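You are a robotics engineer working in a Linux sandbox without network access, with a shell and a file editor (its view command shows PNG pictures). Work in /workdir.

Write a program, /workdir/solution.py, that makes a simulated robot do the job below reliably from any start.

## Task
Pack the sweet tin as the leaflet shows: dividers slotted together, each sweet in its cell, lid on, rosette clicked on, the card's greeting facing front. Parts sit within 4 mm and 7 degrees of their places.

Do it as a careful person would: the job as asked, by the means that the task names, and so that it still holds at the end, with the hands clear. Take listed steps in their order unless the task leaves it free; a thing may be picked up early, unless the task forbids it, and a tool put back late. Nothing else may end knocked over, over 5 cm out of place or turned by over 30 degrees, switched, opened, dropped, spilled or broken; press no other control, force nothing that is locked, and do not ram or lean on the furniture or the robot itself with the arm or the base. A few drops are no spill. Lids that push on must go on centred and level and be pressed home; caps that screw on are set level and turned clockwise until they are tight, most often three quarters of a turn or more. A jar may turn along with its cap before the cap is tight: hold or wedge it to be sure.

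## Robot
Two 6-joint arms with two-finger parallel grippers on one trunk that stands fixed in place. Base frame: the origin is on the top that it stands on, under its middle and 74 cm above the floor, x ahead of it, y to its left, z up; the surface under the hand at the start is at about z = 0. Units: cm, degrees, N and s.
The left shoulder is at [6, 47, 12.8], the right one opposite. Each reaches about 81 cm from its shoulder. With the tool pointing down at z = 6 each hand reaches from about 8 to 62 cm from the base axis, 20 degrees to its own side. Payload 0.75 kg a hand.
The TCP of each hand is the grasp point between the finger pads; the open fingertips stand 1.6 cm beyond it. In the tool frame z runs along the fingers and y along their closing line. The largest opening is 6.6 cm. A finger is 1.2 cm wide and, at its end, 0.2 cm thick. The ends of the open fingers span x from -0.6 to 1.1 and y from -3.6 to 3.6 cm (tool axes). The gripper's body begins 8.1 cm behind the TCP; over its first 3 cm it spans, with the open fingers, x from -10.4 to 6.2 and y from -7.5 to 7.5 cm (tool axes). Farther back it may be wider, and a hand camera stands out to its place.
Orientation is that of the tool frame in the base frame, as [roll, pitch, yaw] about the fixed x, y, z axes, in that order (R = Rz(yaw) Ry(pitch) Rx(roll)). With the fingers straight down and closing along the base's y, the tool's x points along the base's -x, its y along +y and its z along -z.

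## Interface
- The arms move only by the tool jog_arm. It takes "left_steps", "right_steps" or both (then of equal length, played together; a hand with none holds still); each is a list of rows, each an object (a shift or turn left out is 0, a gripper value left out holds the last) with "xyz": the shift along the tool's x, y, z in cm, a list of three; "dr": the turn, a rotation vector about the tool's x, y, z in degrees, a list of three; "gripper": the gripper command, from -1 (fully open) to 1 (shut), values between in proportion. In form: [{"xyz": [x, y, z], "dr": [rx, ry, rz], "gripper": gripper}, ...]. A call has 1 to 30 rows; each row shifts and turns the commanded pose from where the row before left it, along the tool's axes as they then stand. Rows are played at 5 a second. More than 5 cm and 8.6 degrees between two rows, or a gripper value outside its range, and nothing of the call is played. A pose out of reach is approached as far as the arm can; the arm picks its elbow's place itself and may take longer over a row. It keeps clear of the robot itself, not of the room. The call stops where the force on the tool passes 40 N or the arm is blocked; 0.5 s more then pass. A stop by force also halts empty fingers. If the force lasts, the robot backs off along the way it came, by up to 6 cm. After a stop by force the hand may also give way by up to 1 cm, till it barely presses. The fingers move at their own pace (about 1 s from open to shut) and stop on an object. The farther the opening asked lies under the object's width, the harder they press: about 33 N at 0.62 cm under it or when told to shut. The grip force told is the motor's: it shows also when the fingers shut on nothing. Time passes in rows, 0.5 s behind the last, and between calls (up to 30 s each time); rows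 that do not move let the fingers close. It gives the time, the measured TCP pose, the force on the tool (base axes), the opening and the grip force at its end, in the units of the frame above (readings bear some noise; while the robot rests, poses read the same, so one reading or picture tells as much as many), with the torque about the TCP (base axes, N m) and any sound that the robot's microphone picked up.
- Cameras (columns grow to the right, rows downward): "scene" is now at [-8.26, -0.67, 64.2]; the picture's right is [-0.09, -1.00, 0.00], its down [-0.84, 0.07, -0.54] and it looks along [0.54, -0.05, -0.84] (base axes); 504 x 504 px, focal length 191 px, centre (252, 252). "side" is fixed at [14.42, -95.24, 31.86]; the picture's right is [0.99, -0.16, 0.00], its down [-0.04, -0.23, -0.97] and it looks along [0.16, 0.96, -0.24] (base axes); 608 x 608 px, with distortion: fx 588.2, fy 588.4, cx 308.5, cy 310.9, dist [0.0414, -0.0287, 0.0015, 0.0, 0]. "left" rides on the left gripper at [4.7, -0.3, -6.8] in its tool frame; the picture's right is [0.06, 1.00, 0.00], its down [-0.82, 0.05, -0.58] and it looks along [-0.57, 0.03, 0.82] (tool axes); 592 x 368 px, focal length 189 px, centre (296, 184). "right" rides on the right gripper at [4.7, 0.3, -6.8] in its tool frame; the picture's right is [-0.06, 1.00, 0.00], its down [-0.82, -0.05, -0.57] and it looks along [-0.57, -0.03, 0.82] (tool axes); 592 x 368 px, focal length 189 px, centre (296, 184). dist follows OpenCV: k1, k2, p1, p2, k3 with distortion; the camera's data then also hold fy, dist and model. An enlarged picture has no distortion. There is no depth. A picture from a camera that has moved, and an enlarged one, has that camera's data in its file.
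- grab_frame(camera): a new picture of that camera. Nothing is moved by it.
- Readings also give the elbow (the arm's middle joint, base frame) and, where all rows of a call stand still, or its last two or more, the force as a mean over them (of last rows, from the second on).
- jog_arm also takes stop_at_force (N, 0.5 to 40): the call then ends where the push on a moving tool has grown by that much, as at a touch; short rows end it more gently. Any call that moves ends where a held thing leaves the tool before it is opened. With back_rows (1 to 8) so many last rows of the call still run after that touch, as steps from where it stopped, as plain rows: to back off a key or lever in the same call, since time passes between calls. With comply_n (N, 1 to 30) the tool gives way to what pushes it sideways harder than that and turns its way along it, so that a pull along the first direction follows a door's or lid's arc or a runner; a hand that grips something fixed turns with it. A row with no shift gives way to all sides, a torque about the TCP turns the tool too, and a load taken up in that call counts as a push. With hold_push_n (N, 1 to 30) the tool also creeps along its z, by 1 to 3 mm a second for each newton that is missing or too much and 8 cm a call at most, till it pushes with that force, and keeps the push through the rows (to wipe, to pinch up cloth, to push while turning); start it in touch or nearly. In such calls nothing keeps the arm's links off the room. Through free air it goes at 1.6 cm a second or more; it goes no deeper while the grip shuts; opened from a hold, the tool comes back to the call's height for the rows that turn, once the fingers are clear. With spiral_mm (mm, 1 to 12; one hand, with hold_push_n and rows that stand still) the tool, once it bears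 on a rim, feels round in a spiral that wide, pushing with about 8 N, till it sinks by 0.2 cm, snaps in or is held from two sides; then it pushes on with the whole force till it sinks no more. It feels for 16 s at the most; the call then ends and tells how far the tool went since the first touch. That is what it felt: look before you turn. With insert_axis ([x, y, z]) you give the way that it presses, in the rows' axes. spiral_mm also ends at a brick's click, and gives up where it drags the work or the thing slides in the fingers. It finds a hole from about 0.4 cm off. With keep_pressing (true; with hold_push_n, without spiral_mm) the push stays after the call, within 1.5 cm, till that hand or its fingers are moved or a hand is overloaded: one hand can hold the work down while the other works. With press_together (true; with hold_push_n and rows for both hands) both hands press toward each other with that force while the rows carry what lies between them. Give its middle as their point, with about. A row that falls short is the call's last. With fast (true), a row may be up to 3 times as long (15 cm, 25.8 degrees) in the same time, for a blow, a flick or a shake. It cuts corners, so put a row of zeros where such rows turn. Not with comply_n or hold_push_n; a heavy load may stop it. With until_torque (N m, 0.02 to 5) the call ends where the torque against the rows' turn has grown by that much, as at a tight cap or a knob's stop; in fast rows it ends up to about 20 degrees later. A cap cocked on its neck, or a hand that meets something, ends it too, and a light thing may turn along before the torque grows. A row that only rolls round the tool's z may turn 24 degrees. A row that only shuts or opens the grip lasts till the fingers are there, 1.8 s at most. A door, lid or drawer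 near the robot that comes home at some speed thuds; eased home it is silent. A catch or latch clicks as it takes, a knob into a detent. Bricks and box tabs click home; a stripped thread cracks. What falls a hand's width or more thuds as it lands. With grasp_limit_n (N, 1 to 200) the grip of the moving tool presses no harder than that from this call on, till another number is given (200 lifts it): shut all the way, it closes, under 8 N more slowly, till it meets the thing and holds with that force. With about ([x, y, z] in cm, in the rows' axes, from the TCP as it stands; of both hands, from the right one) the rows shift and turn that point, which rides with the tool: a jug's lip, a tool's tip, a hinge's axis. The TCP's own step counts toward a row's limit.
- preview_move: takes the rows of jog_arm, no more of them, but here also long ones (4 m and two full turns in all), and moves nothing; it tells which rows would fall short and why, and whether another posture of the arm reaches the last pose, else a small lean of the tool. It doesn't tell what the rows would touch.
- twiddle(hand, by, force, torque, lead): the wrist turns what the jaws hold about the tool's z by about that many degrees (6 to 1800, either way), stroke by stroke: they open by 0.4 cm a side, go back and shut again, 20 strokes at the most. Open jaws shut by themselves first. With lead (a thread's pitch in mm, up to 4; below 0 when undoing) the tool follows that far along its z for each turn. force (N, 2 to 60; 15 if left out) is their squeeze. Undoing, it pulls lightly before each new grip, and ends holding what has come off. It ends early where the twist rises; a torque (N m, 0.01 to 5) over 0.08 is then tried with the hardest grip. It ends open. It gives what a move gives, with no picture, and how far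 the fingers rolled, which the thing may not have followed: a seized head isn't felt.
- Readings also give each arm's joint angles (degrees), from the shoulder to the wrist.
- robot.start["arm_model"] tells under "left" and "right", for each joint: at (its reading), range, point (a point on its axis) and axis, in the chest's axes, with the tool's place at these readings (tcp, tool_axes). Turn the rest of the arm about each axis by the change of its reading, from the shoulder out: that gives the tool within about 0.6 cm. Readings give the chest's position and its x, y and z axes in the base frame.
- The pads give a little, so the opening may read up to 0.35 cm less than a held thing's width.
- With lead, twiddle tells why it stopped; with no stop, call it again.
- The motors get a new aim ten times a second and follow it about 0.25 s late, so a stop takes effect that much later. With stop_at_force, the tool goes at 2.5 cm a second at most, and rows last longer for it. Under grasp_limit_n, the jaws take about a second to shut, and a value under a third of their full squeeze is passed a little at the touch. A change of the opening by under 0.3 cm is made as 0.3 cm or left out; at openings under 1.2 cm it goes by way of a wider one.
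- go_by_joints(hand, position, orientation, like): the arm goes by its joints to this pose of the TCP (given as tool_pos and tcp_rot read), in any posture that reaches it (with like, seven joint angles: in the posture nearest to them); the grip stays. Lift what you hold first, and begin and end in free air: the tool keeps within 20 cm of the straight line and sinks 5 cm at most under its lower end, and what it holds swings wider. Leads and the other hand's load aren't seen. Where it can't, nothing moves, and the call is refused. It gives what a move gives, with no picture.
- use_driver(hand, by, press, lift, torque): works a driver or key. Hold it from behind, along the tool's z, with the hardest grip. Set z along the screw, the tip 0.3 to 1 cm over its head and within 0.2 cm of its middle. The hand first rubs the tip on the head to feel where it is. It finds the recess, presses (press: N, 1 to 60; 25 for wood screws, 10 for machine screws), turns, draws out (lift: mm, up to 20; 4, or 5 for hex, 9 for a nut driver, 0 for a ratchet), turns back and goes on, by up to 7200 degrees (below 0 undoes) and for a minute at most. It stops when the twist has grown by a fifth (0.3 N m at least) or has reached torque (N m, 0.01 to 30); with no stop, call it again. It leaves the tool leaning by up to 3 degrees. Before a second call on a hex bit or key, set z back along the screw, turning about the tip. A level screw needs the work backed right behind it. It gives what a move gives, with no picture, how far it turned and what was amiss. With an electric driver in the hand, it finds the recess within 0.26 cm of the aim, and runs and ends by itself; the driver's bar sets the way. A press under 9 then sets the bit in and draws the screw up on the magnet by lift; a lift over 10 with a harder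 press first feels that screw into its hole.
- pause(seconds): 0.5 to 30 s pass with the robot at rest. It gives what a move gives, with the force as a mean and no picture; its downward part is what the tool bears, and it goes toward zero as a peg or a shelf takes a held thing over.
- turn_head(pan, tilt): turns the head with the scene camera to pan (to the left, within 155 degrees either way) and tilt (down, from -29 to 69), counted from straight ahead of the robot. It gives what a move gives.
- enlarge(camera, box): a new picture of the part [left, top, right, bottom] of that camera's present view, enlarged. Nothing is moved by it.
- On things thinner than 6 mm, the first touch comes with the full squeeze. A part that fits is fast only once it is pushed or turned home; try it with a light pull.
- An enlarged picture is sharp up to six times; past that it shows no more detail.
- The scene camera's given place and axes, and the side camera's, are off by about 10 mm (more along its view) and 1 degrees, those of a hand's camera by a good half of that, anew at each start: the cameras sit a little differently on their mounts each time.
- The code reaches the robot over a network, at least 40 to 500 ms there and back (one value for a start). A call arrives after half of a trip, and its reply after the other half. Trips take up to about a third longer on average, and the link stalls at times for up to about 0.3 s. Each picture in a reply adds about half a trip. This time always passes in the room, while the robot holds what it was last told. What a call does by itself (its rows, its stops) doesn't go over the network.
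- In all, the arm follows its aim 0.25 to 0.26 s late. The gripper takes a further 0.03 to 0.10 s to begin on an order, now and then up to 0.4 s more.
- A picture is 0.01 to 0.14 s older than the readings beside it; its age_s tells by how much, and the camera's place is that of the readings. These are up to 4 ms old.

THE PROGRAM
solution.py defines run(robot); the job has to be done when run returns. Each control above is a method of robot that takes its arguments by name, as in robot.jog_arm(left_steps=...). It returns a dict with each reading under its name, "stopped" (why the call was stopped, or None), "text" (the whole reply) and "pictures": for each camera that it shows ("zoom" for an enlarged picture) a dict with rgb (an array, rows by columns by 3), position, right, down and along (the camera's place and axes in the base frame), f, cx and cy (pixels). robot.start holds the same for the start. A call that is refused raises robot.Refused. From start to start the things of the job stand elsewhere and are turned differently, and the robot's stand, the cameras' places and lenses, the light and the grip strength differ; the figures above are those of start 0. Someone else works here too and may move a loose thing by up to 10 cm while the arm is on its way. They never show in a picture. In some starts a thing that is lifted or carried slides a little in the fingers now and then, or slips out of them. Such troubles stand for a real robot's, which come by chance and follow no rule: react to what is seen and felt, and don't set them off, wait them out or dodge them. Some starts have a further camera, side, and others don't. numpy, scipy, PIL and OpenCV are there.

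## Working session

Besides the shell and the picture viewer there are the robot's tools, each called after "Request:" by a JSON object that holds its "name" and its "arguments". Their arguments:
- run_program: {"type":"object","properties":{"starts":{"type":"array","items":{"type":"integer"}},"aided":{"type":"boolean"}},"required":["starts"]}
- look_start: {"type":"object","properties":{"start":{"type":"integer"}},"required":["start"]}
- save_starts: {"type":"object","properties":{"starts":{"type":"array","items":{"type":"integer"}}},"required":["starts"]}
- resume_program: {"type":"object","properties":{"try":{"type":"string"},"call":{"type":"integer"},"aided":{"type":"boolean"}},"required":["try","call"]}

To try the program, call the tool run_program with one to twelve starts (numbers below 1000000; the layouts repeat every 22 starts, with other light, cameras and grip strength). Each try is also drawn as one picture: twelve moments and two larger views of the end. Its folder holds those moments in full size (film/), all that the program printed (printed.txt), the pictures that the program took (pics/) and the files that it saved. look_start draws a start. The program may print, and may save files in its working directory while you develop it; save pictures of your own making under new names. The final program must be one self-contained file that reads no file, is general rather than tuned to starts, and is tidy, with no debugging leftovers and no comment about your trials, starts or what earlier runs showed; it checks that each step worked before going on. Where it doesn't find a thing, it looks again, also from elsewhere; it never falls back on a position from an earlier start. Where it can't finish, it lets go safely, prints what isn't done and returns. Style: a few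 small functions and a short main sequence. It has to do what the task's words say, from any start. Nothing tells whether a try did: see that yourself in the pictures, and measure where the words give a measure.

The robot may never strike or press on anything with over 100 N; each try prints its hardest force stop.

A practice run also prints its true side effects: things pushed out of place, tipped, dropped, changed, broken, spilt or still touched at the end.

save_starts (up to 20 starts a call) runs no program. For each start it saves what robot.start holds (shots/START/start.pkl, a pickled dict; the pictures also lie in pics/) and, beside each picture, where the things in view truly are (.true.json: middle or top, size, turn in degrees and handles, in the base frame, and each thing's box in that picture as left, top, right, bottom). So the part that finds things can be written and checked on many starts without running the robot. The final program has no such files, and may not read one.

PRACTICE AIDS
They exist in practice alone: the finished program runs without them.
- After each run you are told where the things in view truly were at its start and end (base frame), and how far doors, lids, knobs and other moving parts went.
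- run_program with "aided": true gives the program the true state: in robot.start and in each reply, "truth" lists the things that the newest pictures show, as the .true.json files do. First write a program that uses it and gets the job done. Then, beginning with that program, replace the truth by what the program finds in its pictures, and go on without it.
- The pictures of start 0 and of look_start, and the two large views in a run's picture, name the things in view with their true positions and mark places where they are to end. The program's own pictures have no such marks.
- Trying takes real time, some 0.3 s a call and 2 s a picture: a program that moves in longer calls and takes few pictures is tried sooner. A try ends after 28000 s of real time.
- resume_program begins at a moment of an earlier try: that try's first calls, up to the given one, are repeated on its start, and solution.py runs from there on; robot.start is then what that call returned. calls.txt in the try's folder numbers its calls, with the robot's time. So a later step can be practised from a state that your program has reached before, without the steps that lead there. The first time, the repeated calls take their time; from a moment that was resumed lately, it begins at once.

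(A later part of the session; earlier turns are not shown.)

```bash
cd /workdir && cat src/b_arm.py src/d_things.py
```

```text
# ---------------------------------------------------------------- arms

JOINTS = [0, 1, 3, 4, 5, 6]
MOUNTS = {'left': pose(4.71, -0.28, -6.85, -28.088, -26.431, 83.65),
          'right': pose(4.71, 0.28, -6.85, -26.87, -28.525, 90.236)}
FULL_OPENING = 6.6


def row(step):
    return {'xyz': step[:3].tolist(), 'dr': step[3:].tolist()}


class Arm:
    """One arm: kinematics with learnt joint offsets, and moves that make up for joint friction."""

    def __init__(self, robot, side):
        self.robot, self.side, self.reply = robot, side, robot.start
        model, chest = robot.start['arm_model'][side], np.array(robot.start['chest position'])
        self.zero = np.array(model['at'])[JOINTS]
        self.limits = np.array(model['range'])[JOINTS]
        self.pivots = np.array(model['point'])[JOINTS] + chest
        self.axes = np.array(model['axis'])[JOINTS]
        self.axes /= norm(self.axes, axis=1)[:, None]
        self.tool_at_zero = frame(model['tcp'] + chest, np.transpose(model['tool_axes']))
        self.shoulder, self.sign = self.pivots[1], np.sign(self.pivots[1, 1])
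        self.base, self.offsets, self.mount = np.eye(4), np.zeros(6), MOUNTS[side]
        self.lag_trim, self.camera = np.zeros((3, 6)), Camera(robot, self)
        self.q, self.command, self.load, self.heard = self.zero, None, None, ''
        self.take(robot.start)
        self.last_held = 0., self.tool[:3, 3]

    def forward(self, q):
        """Tool pose and Jacobian for joint angles q."""
        T, axes, pivots = np.eye(4), [], []
        for axis, pivot, turn in zip(self.axes, self.pivots, q - self.zero):
            axes.append(T[:3, :3] @ axis)
            pivots.append(apply(T, pivot))
            link = pose(0, 0, 0, *axis * turn)
            link[:3, 3] = pivot - link[:3, :3] @ pivot
            T = T @ link
        T = T @ self.tool_at_zero
        return T, np.vstack([np.radians(np.cross(axes, T[:3, 3] - pivots)).T, np.transpose(axes)])

    def inverse(self, T, q):
        """Joint angles near q for the tool pose T; None where there are none."""
        for _ in range(25):
            now, J = self.forward(q)
            error = np.r_[T[:3, 3] - now[:3, 3], twist(T @ inv(now))[3:]]
            if abs(error).max() < 2e-3:
                return q
            step = np.linalg.solve(J.T @ J + 1e-5 * np.eye(6), J.T @ error)
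            q = q + step * min(1, 20 / abs(step).max())
        return None

    def true_pose(self, q):
        return self.base @ self.forward(q + self.offsets)[0]

    @property
    def tool(self):
        return self.true_pose(self.q)

    def joints_for(self, T):
        """Joint readings that put the tool at T, with the elbow up; None if out of reach."""
        T = inv(self.base) @ T
        wrist = apply(T, [0, 0, -20]) - self.shoulder
        if norm(wrist) > 59.8:
            return None
        bearing = np.degrees(np.arctan2(wrist[1], wrist[0]))
        roll = wrap(heading(T @ pose(rz=90)) - 90 - bearing)
        sense = np.sign(self.axes[0, 2])
        q = self.inverse(T, np.array([sense * bearing, 15, 70, 0, 95, -sense * roll]))
        if q is None:
            return None
        q = q - self.offsets
        q[5] = wrap(q[5])
        return q if (q > self.limits[:, 0] + 3).all() and (q < self.limits[:, 1] - 3).all() else None

    def effort(self, T):
        """How awkward the pose T is for this arm: about 0 at ease, 100 and more out of reach."""
        stretch = norm(apply(inv(self.base) @ T, [0, 0, -20]) - self.shoulder)
        out = T[:2, 3] - self.shoulder[:2]
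        turn = abs(wrap(heading(T @ pose(rz=90)) - 90 - np.degrees(np.arctan2(out[1], out[0]))))
        return (100 * (stretch > 59.5 or turn > 165) + 0.5 * max(0, stretch - 56) + turn / 360
                + turn / 30 * (norm(out) < 19))

    def reaches(self, *poses):
        """Whether the hand, open as it is, can pass through these poses without meeting the robot itself."""
        goals = [self.joints_for(T) for T in poses]
        if any(q is None for q in goals):
            return False
        self.anchor()
        path = self.route(goals[0], 12) + goals[1:]
        commands = [self.command] + [self.forward(q + self.lag(q, np.zeros(6, int)))[0] for q in path]
        rows = [row(twist(inv(A) @ B)) for A, B in zip(commands, commands[1:])]
        return 'fall short' not in self.robot.preview_move(**{self.side + '_steps': rows})['text']

    def lag(self, q, ways):
        """How far the command has to lead each joint that moves in its way (-1, 0 or 1)."""
        reach = norm(self.forward(q)[0][:2, 3] - self.shoulder[:2])
        sag = np.array([0, -0.35 - 0.021 * reach, -0.4, 0, 0, 0])
        friction = np.array([0.13, 0.5 + 0.011 * reach, 0.45, 0.2, 0.22, 0.2])
        trim = np.where(ways == 0, self.lag_trim[[1, -1]].mean(0), self.lag_trim[ways, range(6)])
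        return sag + ways * friction + trim

    def take(self, reply):
        """Keeps the readings of a reply."""
        self.reply, self.heard = reply, self.heard + str(reply.get('heard') or '')
        read = frame(reply[self.side + '_tool_pos'],
                     Rotation.from_euler('xyz', reply[self.side + '_tcp_rot'], degrees=True).as_matrix())
        coarse = np.array(reply[self.side + '_joint angles'])[JOINTS]
        fine = self.inverse(read, coarse)
        self.q = coarse if fine is None else fine
        self.opening = reply[self.side + '_grip_width']

    def jog(self, rows, **options):
        self.take(self.robot.jog_arm(**{self.side + '_steps': rows}, **options))
        stopped = self.reply['stopped']
        if self.load is not None:
            self.last_held = self.reply['time'], self.tool[:3, 3]
        if stopped or 'out of reach' in self.reply['text']:
            self.command = None
            if stopped and 'left the tool' in stopped:
                self.load = None
            raise Trouble('the %s arm fell short: %s' % (self.side, stopped or 'out of reach'))

    def anchor(self):
        """Where the commanded pose is not known, commands the one at which the hand rests."""
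        if self.command is not None:
            return
        T = self.forward(self.q + self.lag(self.q, np.zeros(6, int)))[0]
        angles = Rotation.from_matrix(T[:3, :3]).as_euler('xyz', degrees=True)
        self.take(self.robot.go_by_joints(hand=self.side, position=T[:3, 3].tolist(), orientation=angles.tolist(),
                                          like=list(self.reply[self.side + '_joint angles'])))
        self.command = T

    def play(self, path):
        """Runs through these joint angles and leaves no joint pulling; gives each joint's last way."""
        self.anchor()
        ways, mark, commands = np.zeros(6, int), self.q, []
        for q in path:
            moved = abs(q - mark) > 0.025
            ways, mark = np.where(moved, np.sign(q - mark), ways).astype(int), np.where(moved, q, mark)
            commands.append(self.forward(q + self.lag(q, ways))[0])
        commands += commands[-1:] * 3 + [self.forward(path[-1] + self.lag(path[-1], 0 * ways))[0]]
        rows = []
        for T in commands:
            step = twist(inv(self.command) @ T)
            parts = int(max(norm(step[:3]) / 4.9, norm(step[3:]) / 8.4)) + 1
            for k in range(parts, 0, -1):
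                part = twist(inv(self.command) @ T) / k
                rows.append(row(part))
                self.command = self.command @ pose(*part)
        for first in range(0, len(rows), 30):
            self.jog(rows[first:first + 30])
        return ways

    def route(self, goal, pace):
        """Joint angles along a sweep round the shoulder to goal, at most pace cm a row."""
        ends = [self.true_pose(q)[:3, 3] - self.shoulder for q in (self.q, goal)]
        polar = np.array([[norm(p[:2]), np.arctan2(p[1], p[0]), p[2]] for p in ends])
        rows = int(1.3 * max(norm(ends[1] - ends[0]) / pace, abs(goal - self.q)[3:].max() / 2 / pace)) + 1
        path = []
        for t in np.arange(1, rows) / rows:
            t -= 0.3 * np.sin(2 * np.pi * t) / (2 * np.pi)
            q = self.q + t * (goal - self.q)
            radius, bearing, height = polar[0] + t * (polar[1] - polar[0])
            T = self.true_pose(q)
            T[:3, 3] = self.shoulder + [radius * np.cos(bearing), radius * np.sin(bearing), height]
            exact = self.inverse(inv(self.base) @ T, q + self.offsets)
            path.append(q if exact is None else exact - self.offsets)
        return path + [goal]

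    def move(self, T, pace=4., within=None, tries=5):
        """Goes to T; with within (cm), corrects until it is that near or bears on something."""
        goal = self.joints_for(T)
        if goal is None:
            raise Trouble('the %s hand cannot reach %s' % (self.side, T[:3, 3].round(1)))
        ways = self.play(self.route(goal, pace))
        for _ in range(tries if within else 0):
            if self.reply[self.side + '_ft_force'][2] > 5 and (self.tool - T)[2, 3] > 0.1:
                break
            self.lag_trim[ways, range(6)] += np.clip(0.5 * (goal - self.q), -0.2, 0.2)
            miss = twist(inv(T) @ self.tool)
            if max(norm(miss[:3]), norm(miss[3:]) / 5) < within:
                break
            ways = self.play([goal])
        if norm((self.tool - T)[:3, 3]) > 1.5:
            self.command = None
            raise Trouble('something is in the way of the %s hand' % self.side)

    def rise(self, height, pace=1.):
        """Goes up, also where the commanded pose is not known; at full stretch it draws in as well."""
        T = raised(self.tool, height)
        for _ in range(15):
            if self.joints_for(raised(T, 0.5)) is None:
                T[:2, 3] += 0.01 * (self.shoulder - T[:3, 3])[:2]
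        if self.command is None:
            rows = int(height / pace) + 1
            self.jog([row(np.r_[(inv(self.tool) @ raised(T, 0.5))[:3, 3] / rows, 0, 0, 0])] * rows)
        else:
            self.move(T, pace)

    def press(self, force, spiral=0):
        """Pushes straight down with that force, with spiral (mm) feeling for a hole."""
        self.command, seeking = None, {'spiral_mm': spiral} if spiral else {}
        self.take(self.robot.jog_arm(**{self.side + '_steps': [{}] * 15}, hold_push_n=force, **seeking))
        self.anchor()

    def travel(self, T, height):
        """Goes to T with the TCP at least that high on the way, and gently if it holds something."""
        if self.tool[2, 3] < height - 0.5 and norm((self.tool - T)[:2, 3]) > 2:
            self.rise(height - self.tool[2, 3], 2.)
        self.move(T, 4. if self.load is None else 2.)

    def park(self):
        x, y, z = (26, 40, 22) if self.load is None else (28, 36, 12)
        T = hand(x, y * self.sign, z, -20 * self.sign)
        if norm((self.tool - T)[:3, 3]) > 4:
            self.travel(T, 8)

    def grip(self, opening, force=200):
        """Sets the opening (0 shuts on whatever is between the fingers) and gives what it reads."""
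        if opening == 0 or abs(opening - self.opening) > 0.15:
            self.jog([{'gripper': float(1 - 2 * opening / FULL_OPENING)}, {}], grasp_limit_n=force)
        return self.opening


# ---------------------------------------------------------------- the things of the job

TRAY, PADS = 0.4, np.array([0.41, 0, 1.1])


def blend(rgb, *mixes, margin=2):
    """A score that is above zero for a colour where all these mixes of red, green and blue are."""
    return ((rgb @ np.transpose(mixes).astype(np.float32)).min(-1) - margin) / (rgb.sum(-1) + 30)


def pinch(x, z, yaw=0., tilt=0., roll=0.):
    """The tool's pose when the ends of its pads pinch at that place on a thing."""
    return pose(x, 0, z, rz=yaw) @ pose(rx=roll) @ hand(0, 0, 0, 0, tilt) @ pose(*-PADS)


class Thing:
    """Colour and shape of a thing, in a frame at the middle of its underside with x along it."""
    rest_height, oblong, squeeze, details, blends_in, roughness = 0., True, 200, (), True, 0.05
    label, label_side, lookout, push, spiral, leeway, plainness = None, (0, -1, 0), None, 0, 0, 0.33, 1.
    fittings, hitches, perches, drop, last_bit, sound = (), (), (), 0., 0.5, ''

    def shows(self, points, eye):
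        """Which points of the silhouette can be told by colour."""
        return np.ones(len(points), bool)

    def stands(self, views, T):
        """Whether the thing, with its silhouette at T, is upright."""
        return True

    def ends(self, inner, outer):
        """How plainly the thing ends between these colours, taken in steps outward across its edge."""
        inner, outer = self.colour(inner), self.colour(outer)
        return np.where((inner > 0) & (outer < 0), inner - outer, 0)

    def footprint(self, points):
        """Where, seen from above, the thing's colour is to be and where not."""
        return abs(self.beyond(points) + 0.15) < 0.3, abs(abs(self.beyond(points)) - 1.6) < 0.4

    def beyond(self, points):
        """How far points lie outside the thing's outline, seen from above."""
        return (abs(points[..., :2]) - np.divide(self.extent, 2)).max(-1)

    def distance(self, points):
        beside, above = self.beyond(points), points[..., 2] - self.height
        return np.where((beside > 0) & (above > 0), np.hypot(beside, above), np.maximum(beside, above))


class Fingers(Thing):
    def __init__(self, opening):
        self.opening = opening

    @staticmethod
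    def colour(rgb):
        return np.minimum(62 - rgb.max(-1), 3 * (15 - np.ptp(rgb, axis=-1))) / (rgb.max(-1) + 40)

    def parts(self, eye):
        blade = np.array([[1.517, 1.639, -1.6], [0.901, 0.18, 1.6], [0.901, 0, 1.61], [-0.082, 0, 1.59],
                          [-1.545, 0.4, -2.4]]) + [0, self.opening / 2, 0]
        return [blade, blade * [1, -1, 1]]

    def shows(self, points, eye):
        return points[:, 2] > -1.5

    def sweep(self, width):
        """Points along the edges of both fingers, from their ends up, as they close to that width."""
        return np.vstack([box([-0.08 - 0.33 * up, 0.9 + 0.19 * up],
                              np.outer([-0.5, 0.5], np.linspace(width, self.opening + 0.36 + 0.92 * up, 5)).ravel(), [1.6 - up])
                          for up in np.arange(0, 4, 0.15)])


class Tin(Thing):
    name, extent, height, floor, wall, map_height = 'tin', (22.6, 17.1), 4.57, 0.6, 0.29, 4.4
    width, opening, release = wall, 2., 1.7
    label = box(np.arange(-4, 4, 0.1), [-extent[1] / 2], np.arange(1.2, 3.8, 0.1))

    def __init__(self, *fittings):
        self.fittings = fittings

    @staticmethod
    def colour(rgb):
        return blend(rgb, (1, -1.1, 0), (1, 0, -1.4))

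    @staticmethod
    def ink(rgb):
        return blend(rgb, (0, 0.75, -1), (1, -1, 0))

    def parts(self, eye):
        (x, y), walls = np.divide(self.extent, 2), []
        for s in (-1, 1):
            walls += [box([s * x, s * (x - self.wall)], [-y, y], [self.floor * (s * eye[0] < x), self.height]),
                      box([-x, x], [s * y, s * (y - self.wall)], [self.floor * (s * eye[1] < y), self.height])]
        return walls

    def shows(self, points, eye):
        across = (abs(points[:, :2]) - np.divide(self.extent, 2)).argmax(1)
        steep = abs(eye - points)[range(len(points)), across] > 0.33 * norm(eye - points, axis=1)
        return (points[:, 2] > self.height - 0.3) | (points[:, 2] > 0.1) & steep

    def distance(self, points):
        return np.maximum(super().distance(points), -self.wall - self.beyond(points))


class GlazedTin(Tin):
    """The tin as it shows through the lid's window."""
    name = 'tin under the lid'

    @staticmethod
    def colour(rgb):
        return blend(rgb, (1, -0.97, 0), (0, -0.78, 1))

    def shows(self, points, eye):
        return (points[:, 2] > self.height - 0.3) & (self.beyond(points) > -0.1)


class Divider(Thing):
    height, rest_height, map_height = 2.4, TRAY, 2.
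    width, opening, release, last_bit = 0.2, 1.8, 1.1, 0.85
    turns, play, heights = (0, 180), (0.3, 0.03, 0.02, 0.1, 0.3, 0.2), (4.4, 3.)
    hitches = [(0, 0, 1.2), (0, 0, 2.3), (0, 0, 1.1, 0, 6), (0, 0, 1.1, 0, -6), (0, 0, 2, 0, 11), (0, 0, 2, 0, -11)]
    lookout, rest, tolerance = hand(0, -1.6, 7.5, 90, -15), (0.1, 0.02, 0.5, 0, 1.5, 0.1), 0.12

    def __init__(self, name, length):
        self.name, self.extent = name, (length, 0.2)
        self.details = [box([s * length / 2 - 2, s * length / 2 + 2], [-1, 1], [0, 3.5]) for s in (-1, 1)]
        self.grasps = [pinch(4.2 - length / 2, 1.9, 0, tilt) for tilt in (0, 10, 20, -10)]

    @staticmethod
    def colour(rgb):
        return blend(rgb, (0, 0.76, -1), (1, -0.92, 0), (-1, 1.85, -1))

    def parts(self, eye):
        x = self.extent[0] / 2
        return [np.vstack([box([-x, x], [-0.1, 0.1], [0.2, 2.2]), box([0.2 - x, x - 0.2], [-0.1, 0.1], [0, 2.4])])]

    def footprint(self, points):
        beyond, beside = abs(points[..., 0]) - self.extent[0] / 2, abs(points[..., 1])
        return ((beyond < 0) & (beside < 0.25),
                (beyond < 0) & (abs(beside - 1.75) < 0.15) | (abs(beyond - 1.4) < 0.6) & (beside < 1.5))


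class Grid(Thing):
    """The dividers that stand in the tin, known by their top edges."""
    colour = staticmethod(Divider.colour)

    def __init__(self, dividers):
        self.bodies = bodies(dividers)

    def parts(self, eye):
        return self.bodies

    def shows(self, points, eye):
        return points[:, 2] > Tin.floor + Divider.height - 0.05


class Lid(Thing):
    name, rest_height, map_height = 'lid', TRAY, 1.7
    turns, label, label_side = (0,), box(np.arange(-1.5, 1.6, 0.1), [6., 6.2, 6.4], [1.7, 2.]), (0, 0, 1)
    extent, rim, bar, plate, knob, height, slot = (23.45, 17.95), 1.33, 0.33, 1.2, 3., 3.8, 6.2
    width, opening, release, push, seat, leeway = 2.2, 4., 1.5, 28, 3.6, 1.
    play, heights, tolerance, perches = (0.1, 0.1, 0.1, 1, 1, 1), (3., 1.5), 0.1, (0, 2.5, 4.4)
    grasps, rest = [pinch(0, 2, yaw) for yaw in range(0, 360, 45)], (0.2, 0.2, 0.4, 1.5, 1.5, 0.5)

    @staticmethod
    def colour(rgb):
        glint = (rgb[..., :2].min(-1) - 220) / 300
        return np.maximum(blend(rgb, (0.36, 0.34, -1), (-1, 1.7, 0)), glint)

    @staticmethod
    def ink(rgb):
        return blend(rgb, (0.3, 0.3, -1))

    def shows(self, points, eye):
        return abs(self.beyond(points) + 0.7) > 0.6

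    def parts(self, eye):
        (x, y), bars = np.divide(self.extent, 2), []
        for s in (-1, 1):
            bars += [box([s * x, s * (x - self.bar)], [-y, y], [self.rim * (s * eye[0] < x), self.rim]),
                     box([-x, x], [s * y, s * (y - self.bar)], [self.rim * (s * eye[1] < y), self.rim])]
        return bars + [rings((1.1, self.plate), (1.1, self.knob - 0.1), (1., self.knob)),
                       rings((0.3, self.knob), (0.3, self.height - 0.1), (0.2, self.height)),
                       box([-1.8, 1.8], [self.slot - 0.45, self.slot + 0.45], [self.plate, 2.4])]


class ClosedTin(Lid):
    """The tin with its lid on, known by that lid."""
    name, rest_height, map_height = 'closed tin', 0., Lid.seat + Lid.rim

    def parts(self, eye):
        return [part + [0, 0, self.seat] for part in super().parts(eye)]


class Round(Thing):
    """A thing turned about its upright axis, given by pairs of radius and height."""
    oblong, turns, rest_height = False, range(0, 360, 15), TRAY

    def __init__(self, name, profile, mixes):
        self.name, self.profile, self.mixes = name, np.array(profile), mixes
        self.extent, self.height = (2 * self.profile[:, 0].max(),) * 2, self.profile[-1, 1]
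        self.map_height = 0.8 * self.height + TRAY

    def colour(self, rgb):
        return blend(rgb, *self.mixes)

    def parts(self, eye):
        return [rings(*self.profile)]

    def beyond(self, points):
        return norm(points[..., :2], axis=-1) - self.extent[0] / 2

    def footprint(self, points):
        return self.beyond(points) < -0.2, abs(self.beyond(points) - 1.1) < 0.4


class Sweet(Round):
    play, heights, tolerance, drop = (0.2, 0.03, 0.2, 0, 0, 0), (4.4, 1.), 0.15, 0.1
    width, opening, release, squeeze, blends_in = 3.5, 5., 0.6, 3, False
    grasps = [pinch(0, z, 0, tilt) for z in (2.6, 2.95) for tilt in (0, 10, 20, -10)]
    rest, middle, meridians, cup = (0.4, 0.4, 0.03, 0, 0, 0), 1.75, 16, [(0, 0.1), (1.52, 0.1), (1.88, 1.4)]
    details = [box([-2.4, 2.4], [-2.4, 2.4], [1.5, 3])]

    def __init__(self, name, profile, mixes, garnish):
        super().__init__(name, profile, mixes)
        self.garnish = garnish

    def agreement(self, rgb):
        """How well colours go with the sweet itself, its garnish and its cup; walls may stand before it."""
        like, glare = self.colour(rgb) > 0, rgb.min(-1) > 215
        paper = (blend(rgb, *PAPER, margin=0) > 0) | glare
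        own = like & ~glare & ~(paper & (rgb[..., 2] < 0.91 * rgb[..., 0]))
        wall = (TIN.colour(rgb) > 0) | (LONG.colour(rgb) > 0)
        return (np.select([own, like, wall], [1, 0.2, -0.25], -1), np.where(blend(rgb, *self.garnish) > 0, 8, -4 * like),
                np.select([paper & ~own, paper, like | wall], [0.45, -0.5, -0.7], -1))

    def skin(self):
        """Points all over the sweet, from its middle; their normals times their areas; their kinds: 0 for the
        sweet itself, 1 for the garnish and 2 for the paper cup; and 1 on its pleats, -1 on the edge of its foot."""
        line = np.vstack([self.cup, self.profile[self.profile[:, 1] > 1.4], [(0, self.height)]])
        run = np.r_[0, np.cumsum(norm(np.diff(line, axis=0), axis=1))]
        line = np.stack([np.interp(np.linspace(0, run[-1], 22), run, column) for column in line.T], 1)
        middles, steps = (line[1:] + line[:-1]) / 2, np.diff(line, axis=0)
        points = rings(*middles, count=self.meridians) - [0, 0, self.middle]
        normals = rings(*steps[:, ::-1] * [1, -1] * middles[:, :1] * 2 * np.pi / self.meridians, count=self.meridians)
        kinds = np.where(middles[:, 1] < 1.45, 2, middles[:, 0] < 0.35)
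        creases = np.where(norm(middles - self.cup[1], axis=1) < 0.2, -1, abs(middles[:, 1] - 0.72) < 0.52)
        return points, normals, kinds.repeat(self.meridians), creases.repeat(self.meridians)

    def stands(self, views, T):
        """An upright sweet shows its garnish on top, with its own colour round it."""
        top = apply(T, rings((0.15, self.height), (0.8, self.height - 0.15))).reshape(2, -1, 3)
        for garnish, around in (view.colours(view.pixels(top)) for view in views):
            own = np.median(around, 0)
            if np.mean(self.colour(around) > 0) > 0.7 and np.median(norm(garnish - own, axis=1)) > 0.2 * norm(own):
                return True
        return False

    def shows(self, points, eye):
        return points[:, 2] > 1.65

    def ends(self, inner, outer):
        step = norm(inner - outer, axis=-1) / (norm(inner, axis=-1) + 30)
        sharp = (self.colour(inner) > 0) & (step > np.where(self.colour(outer) < 0, 0.1, 0.3))
        return step * sharp * (np.arange(sharp.shape[1]) < sharp.argmax(1)[:, None] + 7)


class Rosette(Round):
    play, heights, tolerance, drop = (0.1, 0.03, 0.1, 0, 0, 0), (2.5, 1.2), 0.1, 0.7
    width, opening, release, push, spiral, blends_in = 3.2, 4.8, 1.2, 26, 4, False
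    grasps = [pinch(0, 0.9, 0, tilt) for tilt in (0, 10, 20)]
    rest, roughness, sound, perches = (0.2, 0.2, 0.3, 0, 0, 0), 0.18, 'snap', [Lid.seat + Lid.plate - TRAY]
    details = [box([-2.4, 2.4], [-2.4, 2.4], [0, 2])]


class Card(Thing):
    name, extent, height, rest_height, map_height = 'card', (7., 0.2), 4.5, TRAY, 2.6
    width, opening, release, turns, plainness = 0.2, 1.4, 1.6, (0,), 0.8
    play, heights, tolerance, drop, leeway = (0.05, 0.03, 0.05, 0.2, 0.3, 0.4), (3., 1.6), 0.1, 0.1, 0.26
    grasps = [pose(rz=turn) @ pinch(x, 3.6, 0, tilt) for turn in (0, 180) for x, tilt in ((-1, 0), (1, 12), (2.5, 25))]
    lookout, rest, hitches = hand(0, -0.5, 7.5, 90, -15), (0.4, 0.05, 0.2, 0.3, 1, 0.5), [(0, 0, 1.2)]
    details = [box([-4.7, 4.7], [-1, 1], [0, 5])]
    label = box(np.arange(-3, 3, 0.1), [-0.1], np.arange(0.3, 3.8, 0.1))

    @staticmethod
    def colour(rgb):
        glint = (rgb.min(-1) - 220) / 300
        return np.maximum(blend(rgb, (1, -0.905, 0), (0.1, -0.78, 1), (0.05, 0.86, -1), margin=0), glint)

    @staticmethod
    def ink(rgb):
        return blend(rgb, (1, -1.3, 0))

    def parts(self, eye):
        return [box(*np.outer(self.extent, [-0.5, 0.5]), [0, self.height])]

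    def footprint(self, points):
        beyond, beside = abs(points[..., 0]) - self.extent[0] / 2, abs(points[..., 1])
        return (beyond < 0) & (beside < 0.5), abs(np.maximum(beyond, beside) - 2.2) < 0.4


BALL = [(1.75 * np.cos(a), 1.85 + 1.6 * np.sin(a)) for a in np.radians(np.arange(-20, 90, 15))]
DRUM = [(1.68, 1.2), (1.68, 2.9), (1.57, 3.12), (1.32, 3.22)]
PAPER = [(1, -0.94, 0), (-1, 1.2, 0), (0, 0.96, -1), (0, -0.7, 1)]
SWEETS = {'R': Sweet('carrot barfi', DRUM, [(-0.09, 1, -0.91), (0.36, -1, 0.64), (1, -1.3, 0)], PAPER),
          'Y': Sweet('besan laddoo', BALL, [(1, -0.77, -1), (-1, 1.7, 0), (0, 0.62, -1)], [(1, -1.15, 0), (0, -0.5, 1), (0, 0.9, -1)]),
          'G': Sweet('pista peda', DRUM, [(-1, 0.98, 0), (0, 0.68, -1)], [(0, -0.9, 1), (1, -0.88, 0), (-1, 1.1, 0)]),
          'W': Sweet('coconut laddoo', BALL, [(1, -0.91, 0), (0, 1.1, -1), (-0.75, 0, 1)], [(1, -1.5, 0), (0, -1, 1)])}
ROSETTE = Rosette('rosette', [(1.62, 0), (1.62, 1.05), (1.52, 1.35), (0.4, 1.85)], [(1, -1.15, 0), (0, 0.7, -1)])
TIN, CLOSED_TIN, LID, CARD = Tin(), ClosedTin(), Lid(), Card()
LONG, SHORT = Divider('long divider', 21.8), Divider('short divider', 16.3)
FREE, ON_TABLE = (2, 2, 2, 5, 5, 5), (2, 2, 0, 0, 0, 5)
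```

```bash
cd /workdir && cat dev/exp_drop.py; echo ------; cat dev/exp_inj.py; echo -----; cat dev/exp_full.py; echo ----; cat dev/dbg.py; cat ev.sh; ls runs | tail -30
```

```text
from dbg import *
from exp_full import keep_lies
def snap(bench,arm,spot,tag):
    V=look_round(bench,arm,np.array(spot)); pickle.dump([(v.rgb.clip(0,255).astype(np.uint8),v.f,v.centre,v.place) for v in V],open(f'close_{tag}.pkl','wb'))
    return V
def main(robot):
    b=go_on(robot,'041_start89',18); rng=np.random.default_rng(1); arm=b.arms[1]; ims=[]
    for k in range(6):
        b.survey(); S=b.find(ROSETTE)
        for lift in (2.5,4.4):
            if not S: b.seek(ROSETTE,lift); S=b.find(ROSETTE)
        print(k,[twist(T) for T in S])
        if not S: break
        e=plan(b,ROSETTE,S,STEPS[-2][1]); take(b,e.arm,ROSETTE,e.source,e.grasp); arm=e.arm
        arm.rise(3.)
        xy=[(36,-30),(30,-18),(38,-24),(36,-34),(33,-15),(24,-6)][k]; z=[3,10,10,10,10,10][k]
        arm.travel(hand(*xy,z+2,-20,rng.uniform(0,8)),11); arm.load=None
        arm.jog([row(np.array([0,1.5,0,0,0,0.]))|{'gripper':-1}]*4); arm.command=None
        arm.rise(3.); b.survey()
        g=search(b.views,ROSETTE,*TABLE,[(b.tin,np.add(LID.extent,1))]*(k<5),most=3,least=.05); g=min(g,key=lambda T:norm(T[:2,3]-xy)); print('landed',xy,twist(g))
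        V=snap(b,arm,g[:3,3]+[0,0,.8],k); ims+=[bgr(v,.5) for v in V]; mont(ims,3,'drops.png'); sys.stdout.flush()
------
from dbg import *
from exp_full import keep_lies
def inject(robot,P):
    rng=np.random.default_rng(int(abs(robot.start['left_tool_pos'][0]*1000+robot.start['right_tool_pos'][1]*100))+len(robot.start['text']))
    carry=sol.carry; done=set()
    def new(bench,errand):
        arm=errand.arm; k=len(bench.packed); th=errand.thing
        if k in done or rng.random()>P.get(th.name[:3],0):
            done.add(k); return carry(bench,errand)
        done.add(k); arm.rise(2.,.7); goal=bench.tin@errand.goal
        if th is LID:
            arm.rise(4.5,2.); u=rng.uniform(.3,.97); A=arm.tool; B=raised(goal,3.4)@inv(arm.load); q=arm.route(arm.joints_for(B),2.)
            arm.play(q[:max(1,int(u*len(q)))]); print('INJECT drop lid',u,twist(arm.tool@arm.load))
            arm.load=None; arm.grip(4.); raise Trouble('injected drop')
        for _ in range(50):
            xy=errand.source[:3,3]+rng.uniform(.15,.95)*(goal[:3,3]-errand.source[:3,3]) if rng.random()<.3 else apply(bench.tin,[rng.uniform(-11,11),rng.uniform(-8,8),0])
            T=pose(xy[0],xy[1],6.6,rz=heading(arm.tool@pose(rz=90))-90)@pose(ry=rng.uniform(-25,20),rx=rng.uniform(-10,10))@pose(rz=90-heading(arm.tool@pose(rz=90)))@pose(*-(arm.tool@arm.load)[:3,3])@arm.tool
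            if arm.joints_for(T) is not None: break
        arm.travel(T,10); print('INJECT drop',th.name,xy.round(1))
        arm.load=None; d=inv(arm.tool)[:3,:3]@np.r_[rng.normal(size=2),0]; d*=rng.uniform(0,1.5)/norm(d)
        arm.jog([row(np.r_[d,0,0,0])]+[row(np.r_[d,0,0,0])|{'gripper':-.5}]*2); arm.command=None
        raise Trouble('injected drop')
    sol.carry=new
def main(robot):
    trace(); checkpoints(robot); keep_lies(); inject(robot,{'coc':1,'lid':1,'bes':.15,'pis':.15})
    sol.run(robot)
    print('-'*2400)
-----
from dbg import *
import re
def inject(robot,p):
    rng=np.random.default_rng(int(abs(robot.start['left_tool_pos'][0]*1000+robot.start['right_tool_pos'][1]*100))+len(robot.start['text']))
    carry=sol.carry; done=set()
    def new(bench,errand):
        arm=errand.arm; k=len(bench.packed)
        if not isinstance(errand.thing,Sweet) or k in done or rng.random()>p:
            done.add(k); return carry(bench,errand)
        done.add(k); arm.rise(2.,.7)
        for _ in range(50):
            xy=apply(bench.tin,[rng.uniform(-11,11),rng.uniform(-8,8),0]) if rng.random()<.65 else errand.source[:3,3]+rng.uniform(.1,.7)*((bench.tin@errand.goal)[:3,3]-errand.source[:3,3])
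            T=pose(xy[0],xy[1],6.3,rz=heading(arm.tool@pose(rz=90))-90)@pose(ry=rng.uniform(-25,20),rx=rng.uniform(-10,10))@pose(rz=90-heading(arm.tool@pose(rz=90)))@pose(*-(arm.tool@arm.load)[:3,3])@arm.tool
            if arm.joints_for(T) is not None: break
        arm.travel(T,10); print('INJECT drop',errand.thing.name,xy.round(1))
        arm.load=None; arm.grip(5.)
        raise Trouble('injected drop')
    sol.carry=new
def keep_lies():
    lie=sol.lie; n=[0]
    def new(views,sweet,near,floor,things):
        os.makedirs('fits',exist_ok=True); K=[keep(v) for v in views]; r=lie(views,sweet,near,floor,things)
        if len(views)>1 or r[1]>1:
            TR['n']+=1; pickle.dump((K,sweet.name,r[0],near,floor,[(t.name,T) for t,T in things],r[1]),open(f"fits/{TR['n']}.pkl",'wb')); print(f"  #{TR['n']} lie {len(views)} {r[1]:.1f}")
        return r
    sol.lie=new
def main(robot):
    trace(); checkpoints(robot); keep_lies()
    sol.run(robot)
    print('-'*2400)
----
from sol import *
import pickle, json, glob, sys
sys.path.insert(0,'/workdir')
from mont import mont
np.set_printoptions(precision=2,suppress=True,linewidth=180)
def bgr(view,scale=1): return cv2.resize(np.clip(view.rgb[...,::-1],0,255).astype(np.uint8),None,fx=scale,fy=scale,interpolation=cv2.INTER_CUBIC)
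def dot(im,p,c,scale,r=1): cv2.circle(im,tuple(np.round((p+.5)*scale-.5).astype(int).tolist()),r,c,-1)
def draw(view,fit=None,scale=1,im=None):
    if im is None: im=bgr(view,scale)
    for t in getattr(fit,'traces',[]):
        if t.view is view:
            for p,e in zip(view.pixels(apply(fit.pose,t.points)),t.misses(fit.pose)): dot(im,p,(0,255,0) if abs(e)<.6 else (255,255,0) if e>0 else (255,0,255),scale,0 if scale<2 else 1)
    return im
def draw_model(view,thing,T,scale=1,im=None,c=(255,0,0)):
    if im is None: im=bgr(view,scale)
    P=np.vstack([outline(view,m.parts((inv(T)@view.place)[:3,3]),T)[0] for m in (thing,*thing.fittings)])
    for p in view.pixels(apply(T,P)): dot(im,p,c,scale,0 if scale<2 else 1)
    return im
def truth(n):
    T={}
    for f in glob.glob(f'/workdir/shots/{n%22}/pics/*.true.json'):
        for t in json.load(open(f))['things']: T[(t['name'],tuple(t['centre']))]=t
    return list(T.values())
def load(run): return pickle.load(open(glob.glob(f'/workdir/runs/{run}*/log.pkl')[0],'rb'))
def scene_views(n):
    log=load(f'007_start{n}'); P=[list(r['pictures'].values())[0] for k,_,r,_ in log if k in('grab_frame','enlarge')]
    S=Camera(None); V=[S.view(p) for p in P]
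    c=search(V[:1],TIN,(30,0),(22,25),cell=.3); S.balance(V[0],c[0]); V=[S.view(p) for p in P]
    f=Fit(V[1:],TIN,c[0],FREE,1.5); S.levelling=on_table(f.pose)@inv(f.pose)
    return [S.view(p) for p in P],on_table(f.pose),f
def sdf(view,parts,T,px):
    out=[]
    for p in parts:
        c=in_front(apply(inv(view.place)@T,p))
        if len(c)<3: continue
        a=view.project(c); a=a[cv2.convexHull(a.astype(np.float32),returnPoints=False)[:,0]]
        d=np.roll(a,-1,0)-a; n=d[:,::-1]*[1,-1]/(norm(d,axis=1)[:,None]+1e-9)
        out.append((px@n.T-(a*n).sum(1)).max(1))
    return np.min(out,0)
def shape_fit(groups,make,p0,spread,rounds=4,slack=.6,ps=.3):
    """groups: list of [views, pose]"""
    p0=np.array(p0,float); p=p0.copy(); n=len(p); T0=[g[1] for g in groups]; X=np.zeros((len(groups),6))
    for it in range(rounds):
        th=make(*p); data=[]; fits=[]
        for g,(V,T) in enumerate(groups):
            T=T0[g]@pose(*X[g]); f=Fit(V,th,T,np.zeros(6),slack); fits.append(f)
            for v in V:
                P,N=outline(v,th.parts((inv(T)@v.place)[:3,3]),T); u=th.shows(P,(inv(T)@v.place)[:3,3]); P,N=P[u],N[u]
                if len(P)==0: continue
                px=v.pixels(apply(T,P)); off,_=find_edges(v,px,N,th,max(3,int(slack/2**it*v.f/norm((inv(T)@v.place)[:3,3])))); ok=np.isfinite(off)
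                data.append((g,v,(px+N*off[:,None])[ok]))
        def fun(z):
            th=make(*(p0+z[:n])); return np.concatenate([sdf(v,th.parts((inv(T0[g])@v.place)[:3,3]),T0[g]@pose(*z[n+6*g:n+6*g+6]),px) for g,v,px in data])
        z,A=least_squares(fun,np.r_[p-p0,X.ravel()],np.r_[np.ones(n)*ps,np.tile(np.maximum(spread,1e-3),len(groups))],max(1.5,8/2**it),4)
        p=p0+z[:n]; X=z[n:].reshape(-1,6); r=fun(z)
    print('shape',np.round(p,3).tolist(),len(r),(abs(r)<1.5).mean().round(2),r[abs(r)<1.5].std().round(2))
    return make(*p),[T@pose(*x) for T,x in zip(T0,X)]
def mosaics():
    for d in sorted(glob.glob('/workdir/runs/014_*')+glob.glob('/workdir/runs/007_*'),key=lambda d:int(d.split('start')[1])):
        log=pickle.load(open(d+'/log.pkl','rb'))
        yield int(d.split('start')[1]),[list(r['pictures'].values())[0] for k,_,r,_ in log if k in('grab_frame','enlarge')],d
import sol, os
TR={'n':0,'on':True}
def keep(v):
    if not hasattr(v,'file') or not os.path.exists(f'fits/{v.file}'):
        TR['v']=TR.get('v',0)+1; v.file=f"v{TR['v']}.png"; cv2.imwrite('fits/'+v.file,v.rgb.round().clip(0,255).astype(np.uint8),[cv2.IMWRITE_PNG_COMPRESSION,1])
    return v.file,v.f,v.centre,v.place,v.robot_row
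def note(f,views,thing,guess,spread,slack=1.,covers=(),pivot=(0,0,0),enough=0,also=()):
    if not TR['on'] or isinstance(thing,Fingers): return
    TR['n']+=1; os.makedirs('fits',exist_ok=True)
    if len(views)<=3: print(f"  #{TR['n']} {thing.name} q{f.quality:.2f} w{min(f.shares):.2f} n{f.seen} d",twist(inv(guess)@f.pose))
    elif f.quality>.5: print(f"  #{TR['n']} scene {thing.name} q{f.quality:.2f} n{f.seen}",twist(f.pose)[[0,1,2,5]])
    pickle.dump(([keep(v) for v in views],thing.name if not thing.fittings else (thing.name,thing.fittings[0].bodies),guess,spread,slack,list(covers),pivot),open(f"fits/{TR['n']}.pkl",'wb'))
def trace():
    init,best=sol.Fit.__init__,sol.best_fit
    def new(self,*a,**k):
        init(self,*a,**k); note(self,*a,**k)
    def newbest(*a,**k):
        on=TR['on']; TR['on']=False
        try: f=best(*a,**k)
        finally: TR['on']=on
        note(f,*a,**k); return f
    sol.Fit.__init__=new; sol.best_fit=newbest
def checkpoints(robot):
    persist=sol.persist
    def new(bench,*a):
        persist(bench,*a); views=bench.views; tiles=bench.tiles; bench.views=[]; bench.tiles=[]; loose=bench.loose; bench.loose={}
        W=[(c,c.wide) for c in (bench.scene,*[x.camera for x in bench.arms])]
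        for c,_ in W: c.wide=None
        save_state(robot,bench,'s%d'%len(bench.packed)); bench.views=views; bench.tiles=tiles; bench.loose=loose
        for c,w in W: c.wide=w
        sys.stdout.flush()
    sol.persist=new
def go_on(robot,run,k):
    call=int([l for l in open(glob.glob(f'/workdir/runs/{run}*/printed.txt')[0]) if l.startswith(f'STATE s{k} ')][0].split()[3])
    b=load_state(robot,run,f's{k}',call)
    for a in b.arms: a.take(robot.jog_arm(left_steps=[{}]))
    return b
def things(): return {t.name:t for t in (TIN,GlazedTin(),CLOSED_TIN,LID,CARD,LONG,SHORT,ROSETTE,*SWEETS.values())}
def refit(run,k):
    V,name,guess,spread,slack,covers,P=pickle.load(open(glob.glob(f'/workdir/runs/{run}*/fits/{k}.pkl')[0],'rb'))
    d=glob.glob(f'/workdir/runs/{run}*/fits/')[0]
    W=V; V=[View({'rgb':cv2.imread(d+a) if isinstance(a,str) else a,'f':f,'cx':c[0]+.5,'cy':c[1]+.5},p) for a,f,c,p,*_ in V]
    for v,w in zip(V,W): v.robot_row=w[4] if len(w)>4 else 0
    if isinstance(name,str): th=things()[name]
    elif isinstance(name,tuple): th=(Tin if name[0]=='tin' else GlazedTin)(Grid([])); th.fittings[0].bodies=name[1]
    else: th=Tin(Grid([])); th.fittings[0].bodies=name
    return V,th,guess,spread,slack,covers,P
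def show(run,ks,cols=3,scale=1,out='/workdir/v/a.png'):
    ims=[]
    for k in ks:
        a=refit(run,k); f=best_fit(*a)
        for v in a[0]:
            im=draw_model(v,a[1],f.pose,scale); im=draw(v,f,scale,im); cv2.putText(im,f'{k} q{f.quality:.2f}',(5,15),0,.5,(0,255,255)); ims.append(im)
    mont(ims,cols,out)
def save_state(robot,bench,tag,**extra):
    objs=[bench,bench.scene,*bench.arms,*[a.camera for a in bench.arms]]
    for o in objs: o.robot=None
    pickle.dump((bench,extra,TR['n']),open(f'state_{tag}.pkl','wb'))
    for o in objs: o.robot=robot
    print('STATE',tag,'call',len(robot.log)-1+TR.get('base',0),'time',max(a.reply['time'] for a in bench.arms))
def load_state(robot,run,tag,call=0):
    TR['base']=call
    bench,extra,n=pickle.load(open(glob.glob(f'/workdir/runs/{run}*/state_{tag}.pkl')[0],'rb'))
    for o in [bench,bench.scene,*bench.arms,*[a.camera for a in bench.arms]]: o.robot=robot
    T=things(); bench.packed=[(T[t.name],p) for t,p in bench.packed]; bench.loose={T[t.name]:v for t,v in bench.loose.items()}
    for a in bench.arms: a.load=getattr(a,"load",None); a.command=None; a.heard=""; a.last_held=getattr(a,"last_held",(0,np.zeros(3)))
    bench.tiles=getattr(bench,'tiles',[]); bench.ready=getattr(bench,'ready',True); bench.tried=[]; bench.errand=getattr(bench,'errand',None)
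    if bench.errand: bench.errand.thing=T[bench.errand.thing.name]
    return bench
def basin(run,k,amp,n=10,spread=None,slack=None):
    V,th,g,sp,sl,cv,pv=refit(run,k); rng=np.random.default_rng(0)
    sp=sp if spread is None else spread; sl=slack or sl
    f0=Fit(V,th,g,sp,sl,cv,pv); print(k,th.name,'q%.2f'%f0.quality,f0.seen,twist(inv(g)@f0.pose),f0.doubt)
    F=[Fit(V,th,f0.pose@pose(*rng.uniform(-1,1,6)*amp),sp,sl,cv,pv) for _ in range(n)]
    print('   ',' '.join(f'{f.quality*100:.0f}:{apart(th,f.pose,f0.pose):.2f}' for f in F))
import functools
@functools.lru_cache(None)
def pic_files(run):
    F=sorted([f for f in glob.glob(f'/workdir/runs/{run}*/pics/*.png') if '/000_' not in f],key=lambda f:int(f.split('/')[-1].split('_')[0]))
    K=[i for i,l in enumerate(load(run)) if l[0] in('grab_frame','enlarge')]
    return dict(zip(K,F))
def pic(run,call):
    f=pic_files(run)[call]
    p=json.load(open(f[:-4]+'.json')); p['rgb']=cv2.imread(f)[...,::-1]; return p
def draw_lie(v,th,T,scale=1):
    im=bgr(v,scale); P,N,K,_=th.skin(); W=apply(T,P); vis=((v.place[:3,3]-W)*(N@T[:3,:3].T)).sum(1)>0
    for p,k in zip(v.pixels(W[vis]),K[vis]): dot(im,p,[(255,0,0),(0,255,255),(255,0,255)][k],scale,1)
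    return im
def tip(T): return np.degrees(np.arccos(T[2,2])).round(0), np.degrees(np.arctan2(T[1,2],T[0,2])).round(0)
def show_lies(items,out='/workdir/v/a.png',mask=True,redo=False,scale=.5):
    ims=[]
    for run,k in items:
        V,th,L,near,_,others,s=refit(run,k)
        W=refit(run,k)[0]
        if redo: L,s=lie(W,th,near,_,[(things()[n],T) for n,T in others]); print(run,k,th.name,L[:3,3],tip(L),s.round(1))
        for v in V:
            im=draw_lie(v,th,L); m=np.zeros(v.rgb.shape,np.uint8); m[...,1]=255*(th.colour(v.rgb)>0); m[...,2]=255*(blend(v.rgb,*th.garnish)>0); m[...,0]=255*robot_black(v.rgb)
            c=v.pixels(L[:3,3]); r=3.6*v.f/norm(L[:3,3]-v.place[:3,3]); M=np.array([[100/r,0,100-c[0]*100/r],[0,100/r,100-c[1]*100/r]])
            im=cv2.warpAffine(bgr(v),M,(200,200),flags=cv2.INTER_AREA); P,N,K,_=th.skin(); X=apply(L,P); vis=((v.place[:3,3]-X)*(N@L[:3,:3].T)).sum(1)>0
            for p,kk in zip(v.pixels(X[vis])@M[:,:2].T+M[:,2],K[vis]): dot(im,p,[(255,0,0),(0,255,255),(255,0,255)][kk],1,0)
            ims+=[im]+[cv2.warpAffine(m,M,(200,200))]*mask
        ims+=[ims[-1]*0]*((3-len(V))*(1+mask))
    mont(ims,6,out)
for d in runs/$1_start*; do echo == $d; grep -h 'INJECT\|^stray\|^stand up\|^took stray\|TROUBLE\|^STATE\|lie 3\|^Not done\|Error' $d/printed.txt | grep -v 'injected drop' | sed 's/ call.*//; s/STATE //; s/TROUBLE/!/; s/the left arm fell short: //; s/; the commanded.*//; s/(left hand): //; s/carrot barfi/R/; s/besan laddoo/Y/; s/pista peda/G/; s/coconut laddoo/W/; s/ lie 3.*//; s/INJECT drop/DROP/; s/^took stray \([0-9.]*\).*/took \1/; s/^\(stray.*\) \[.*\] \(.*\)$/\1 \2/; s/  */ /g' | cut -c1-100 | uniq | tr '\n' '|' | cut -c1-${2:-1500}; echo; done
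036_start40
037_start46
037_start47
037_start57
037_start62
038_start48
038_start53
038_start61
038_start69
039_start70
039_start71
039_start74
039_start75
040_start71
040_start79
040_start84
040_start91
041_start83
041_start88
041_start89
041_start97
042_start89
043_start100
043_start101
043_start102
043_start103
044_start100
044_start104
044_start105
044_start106
```

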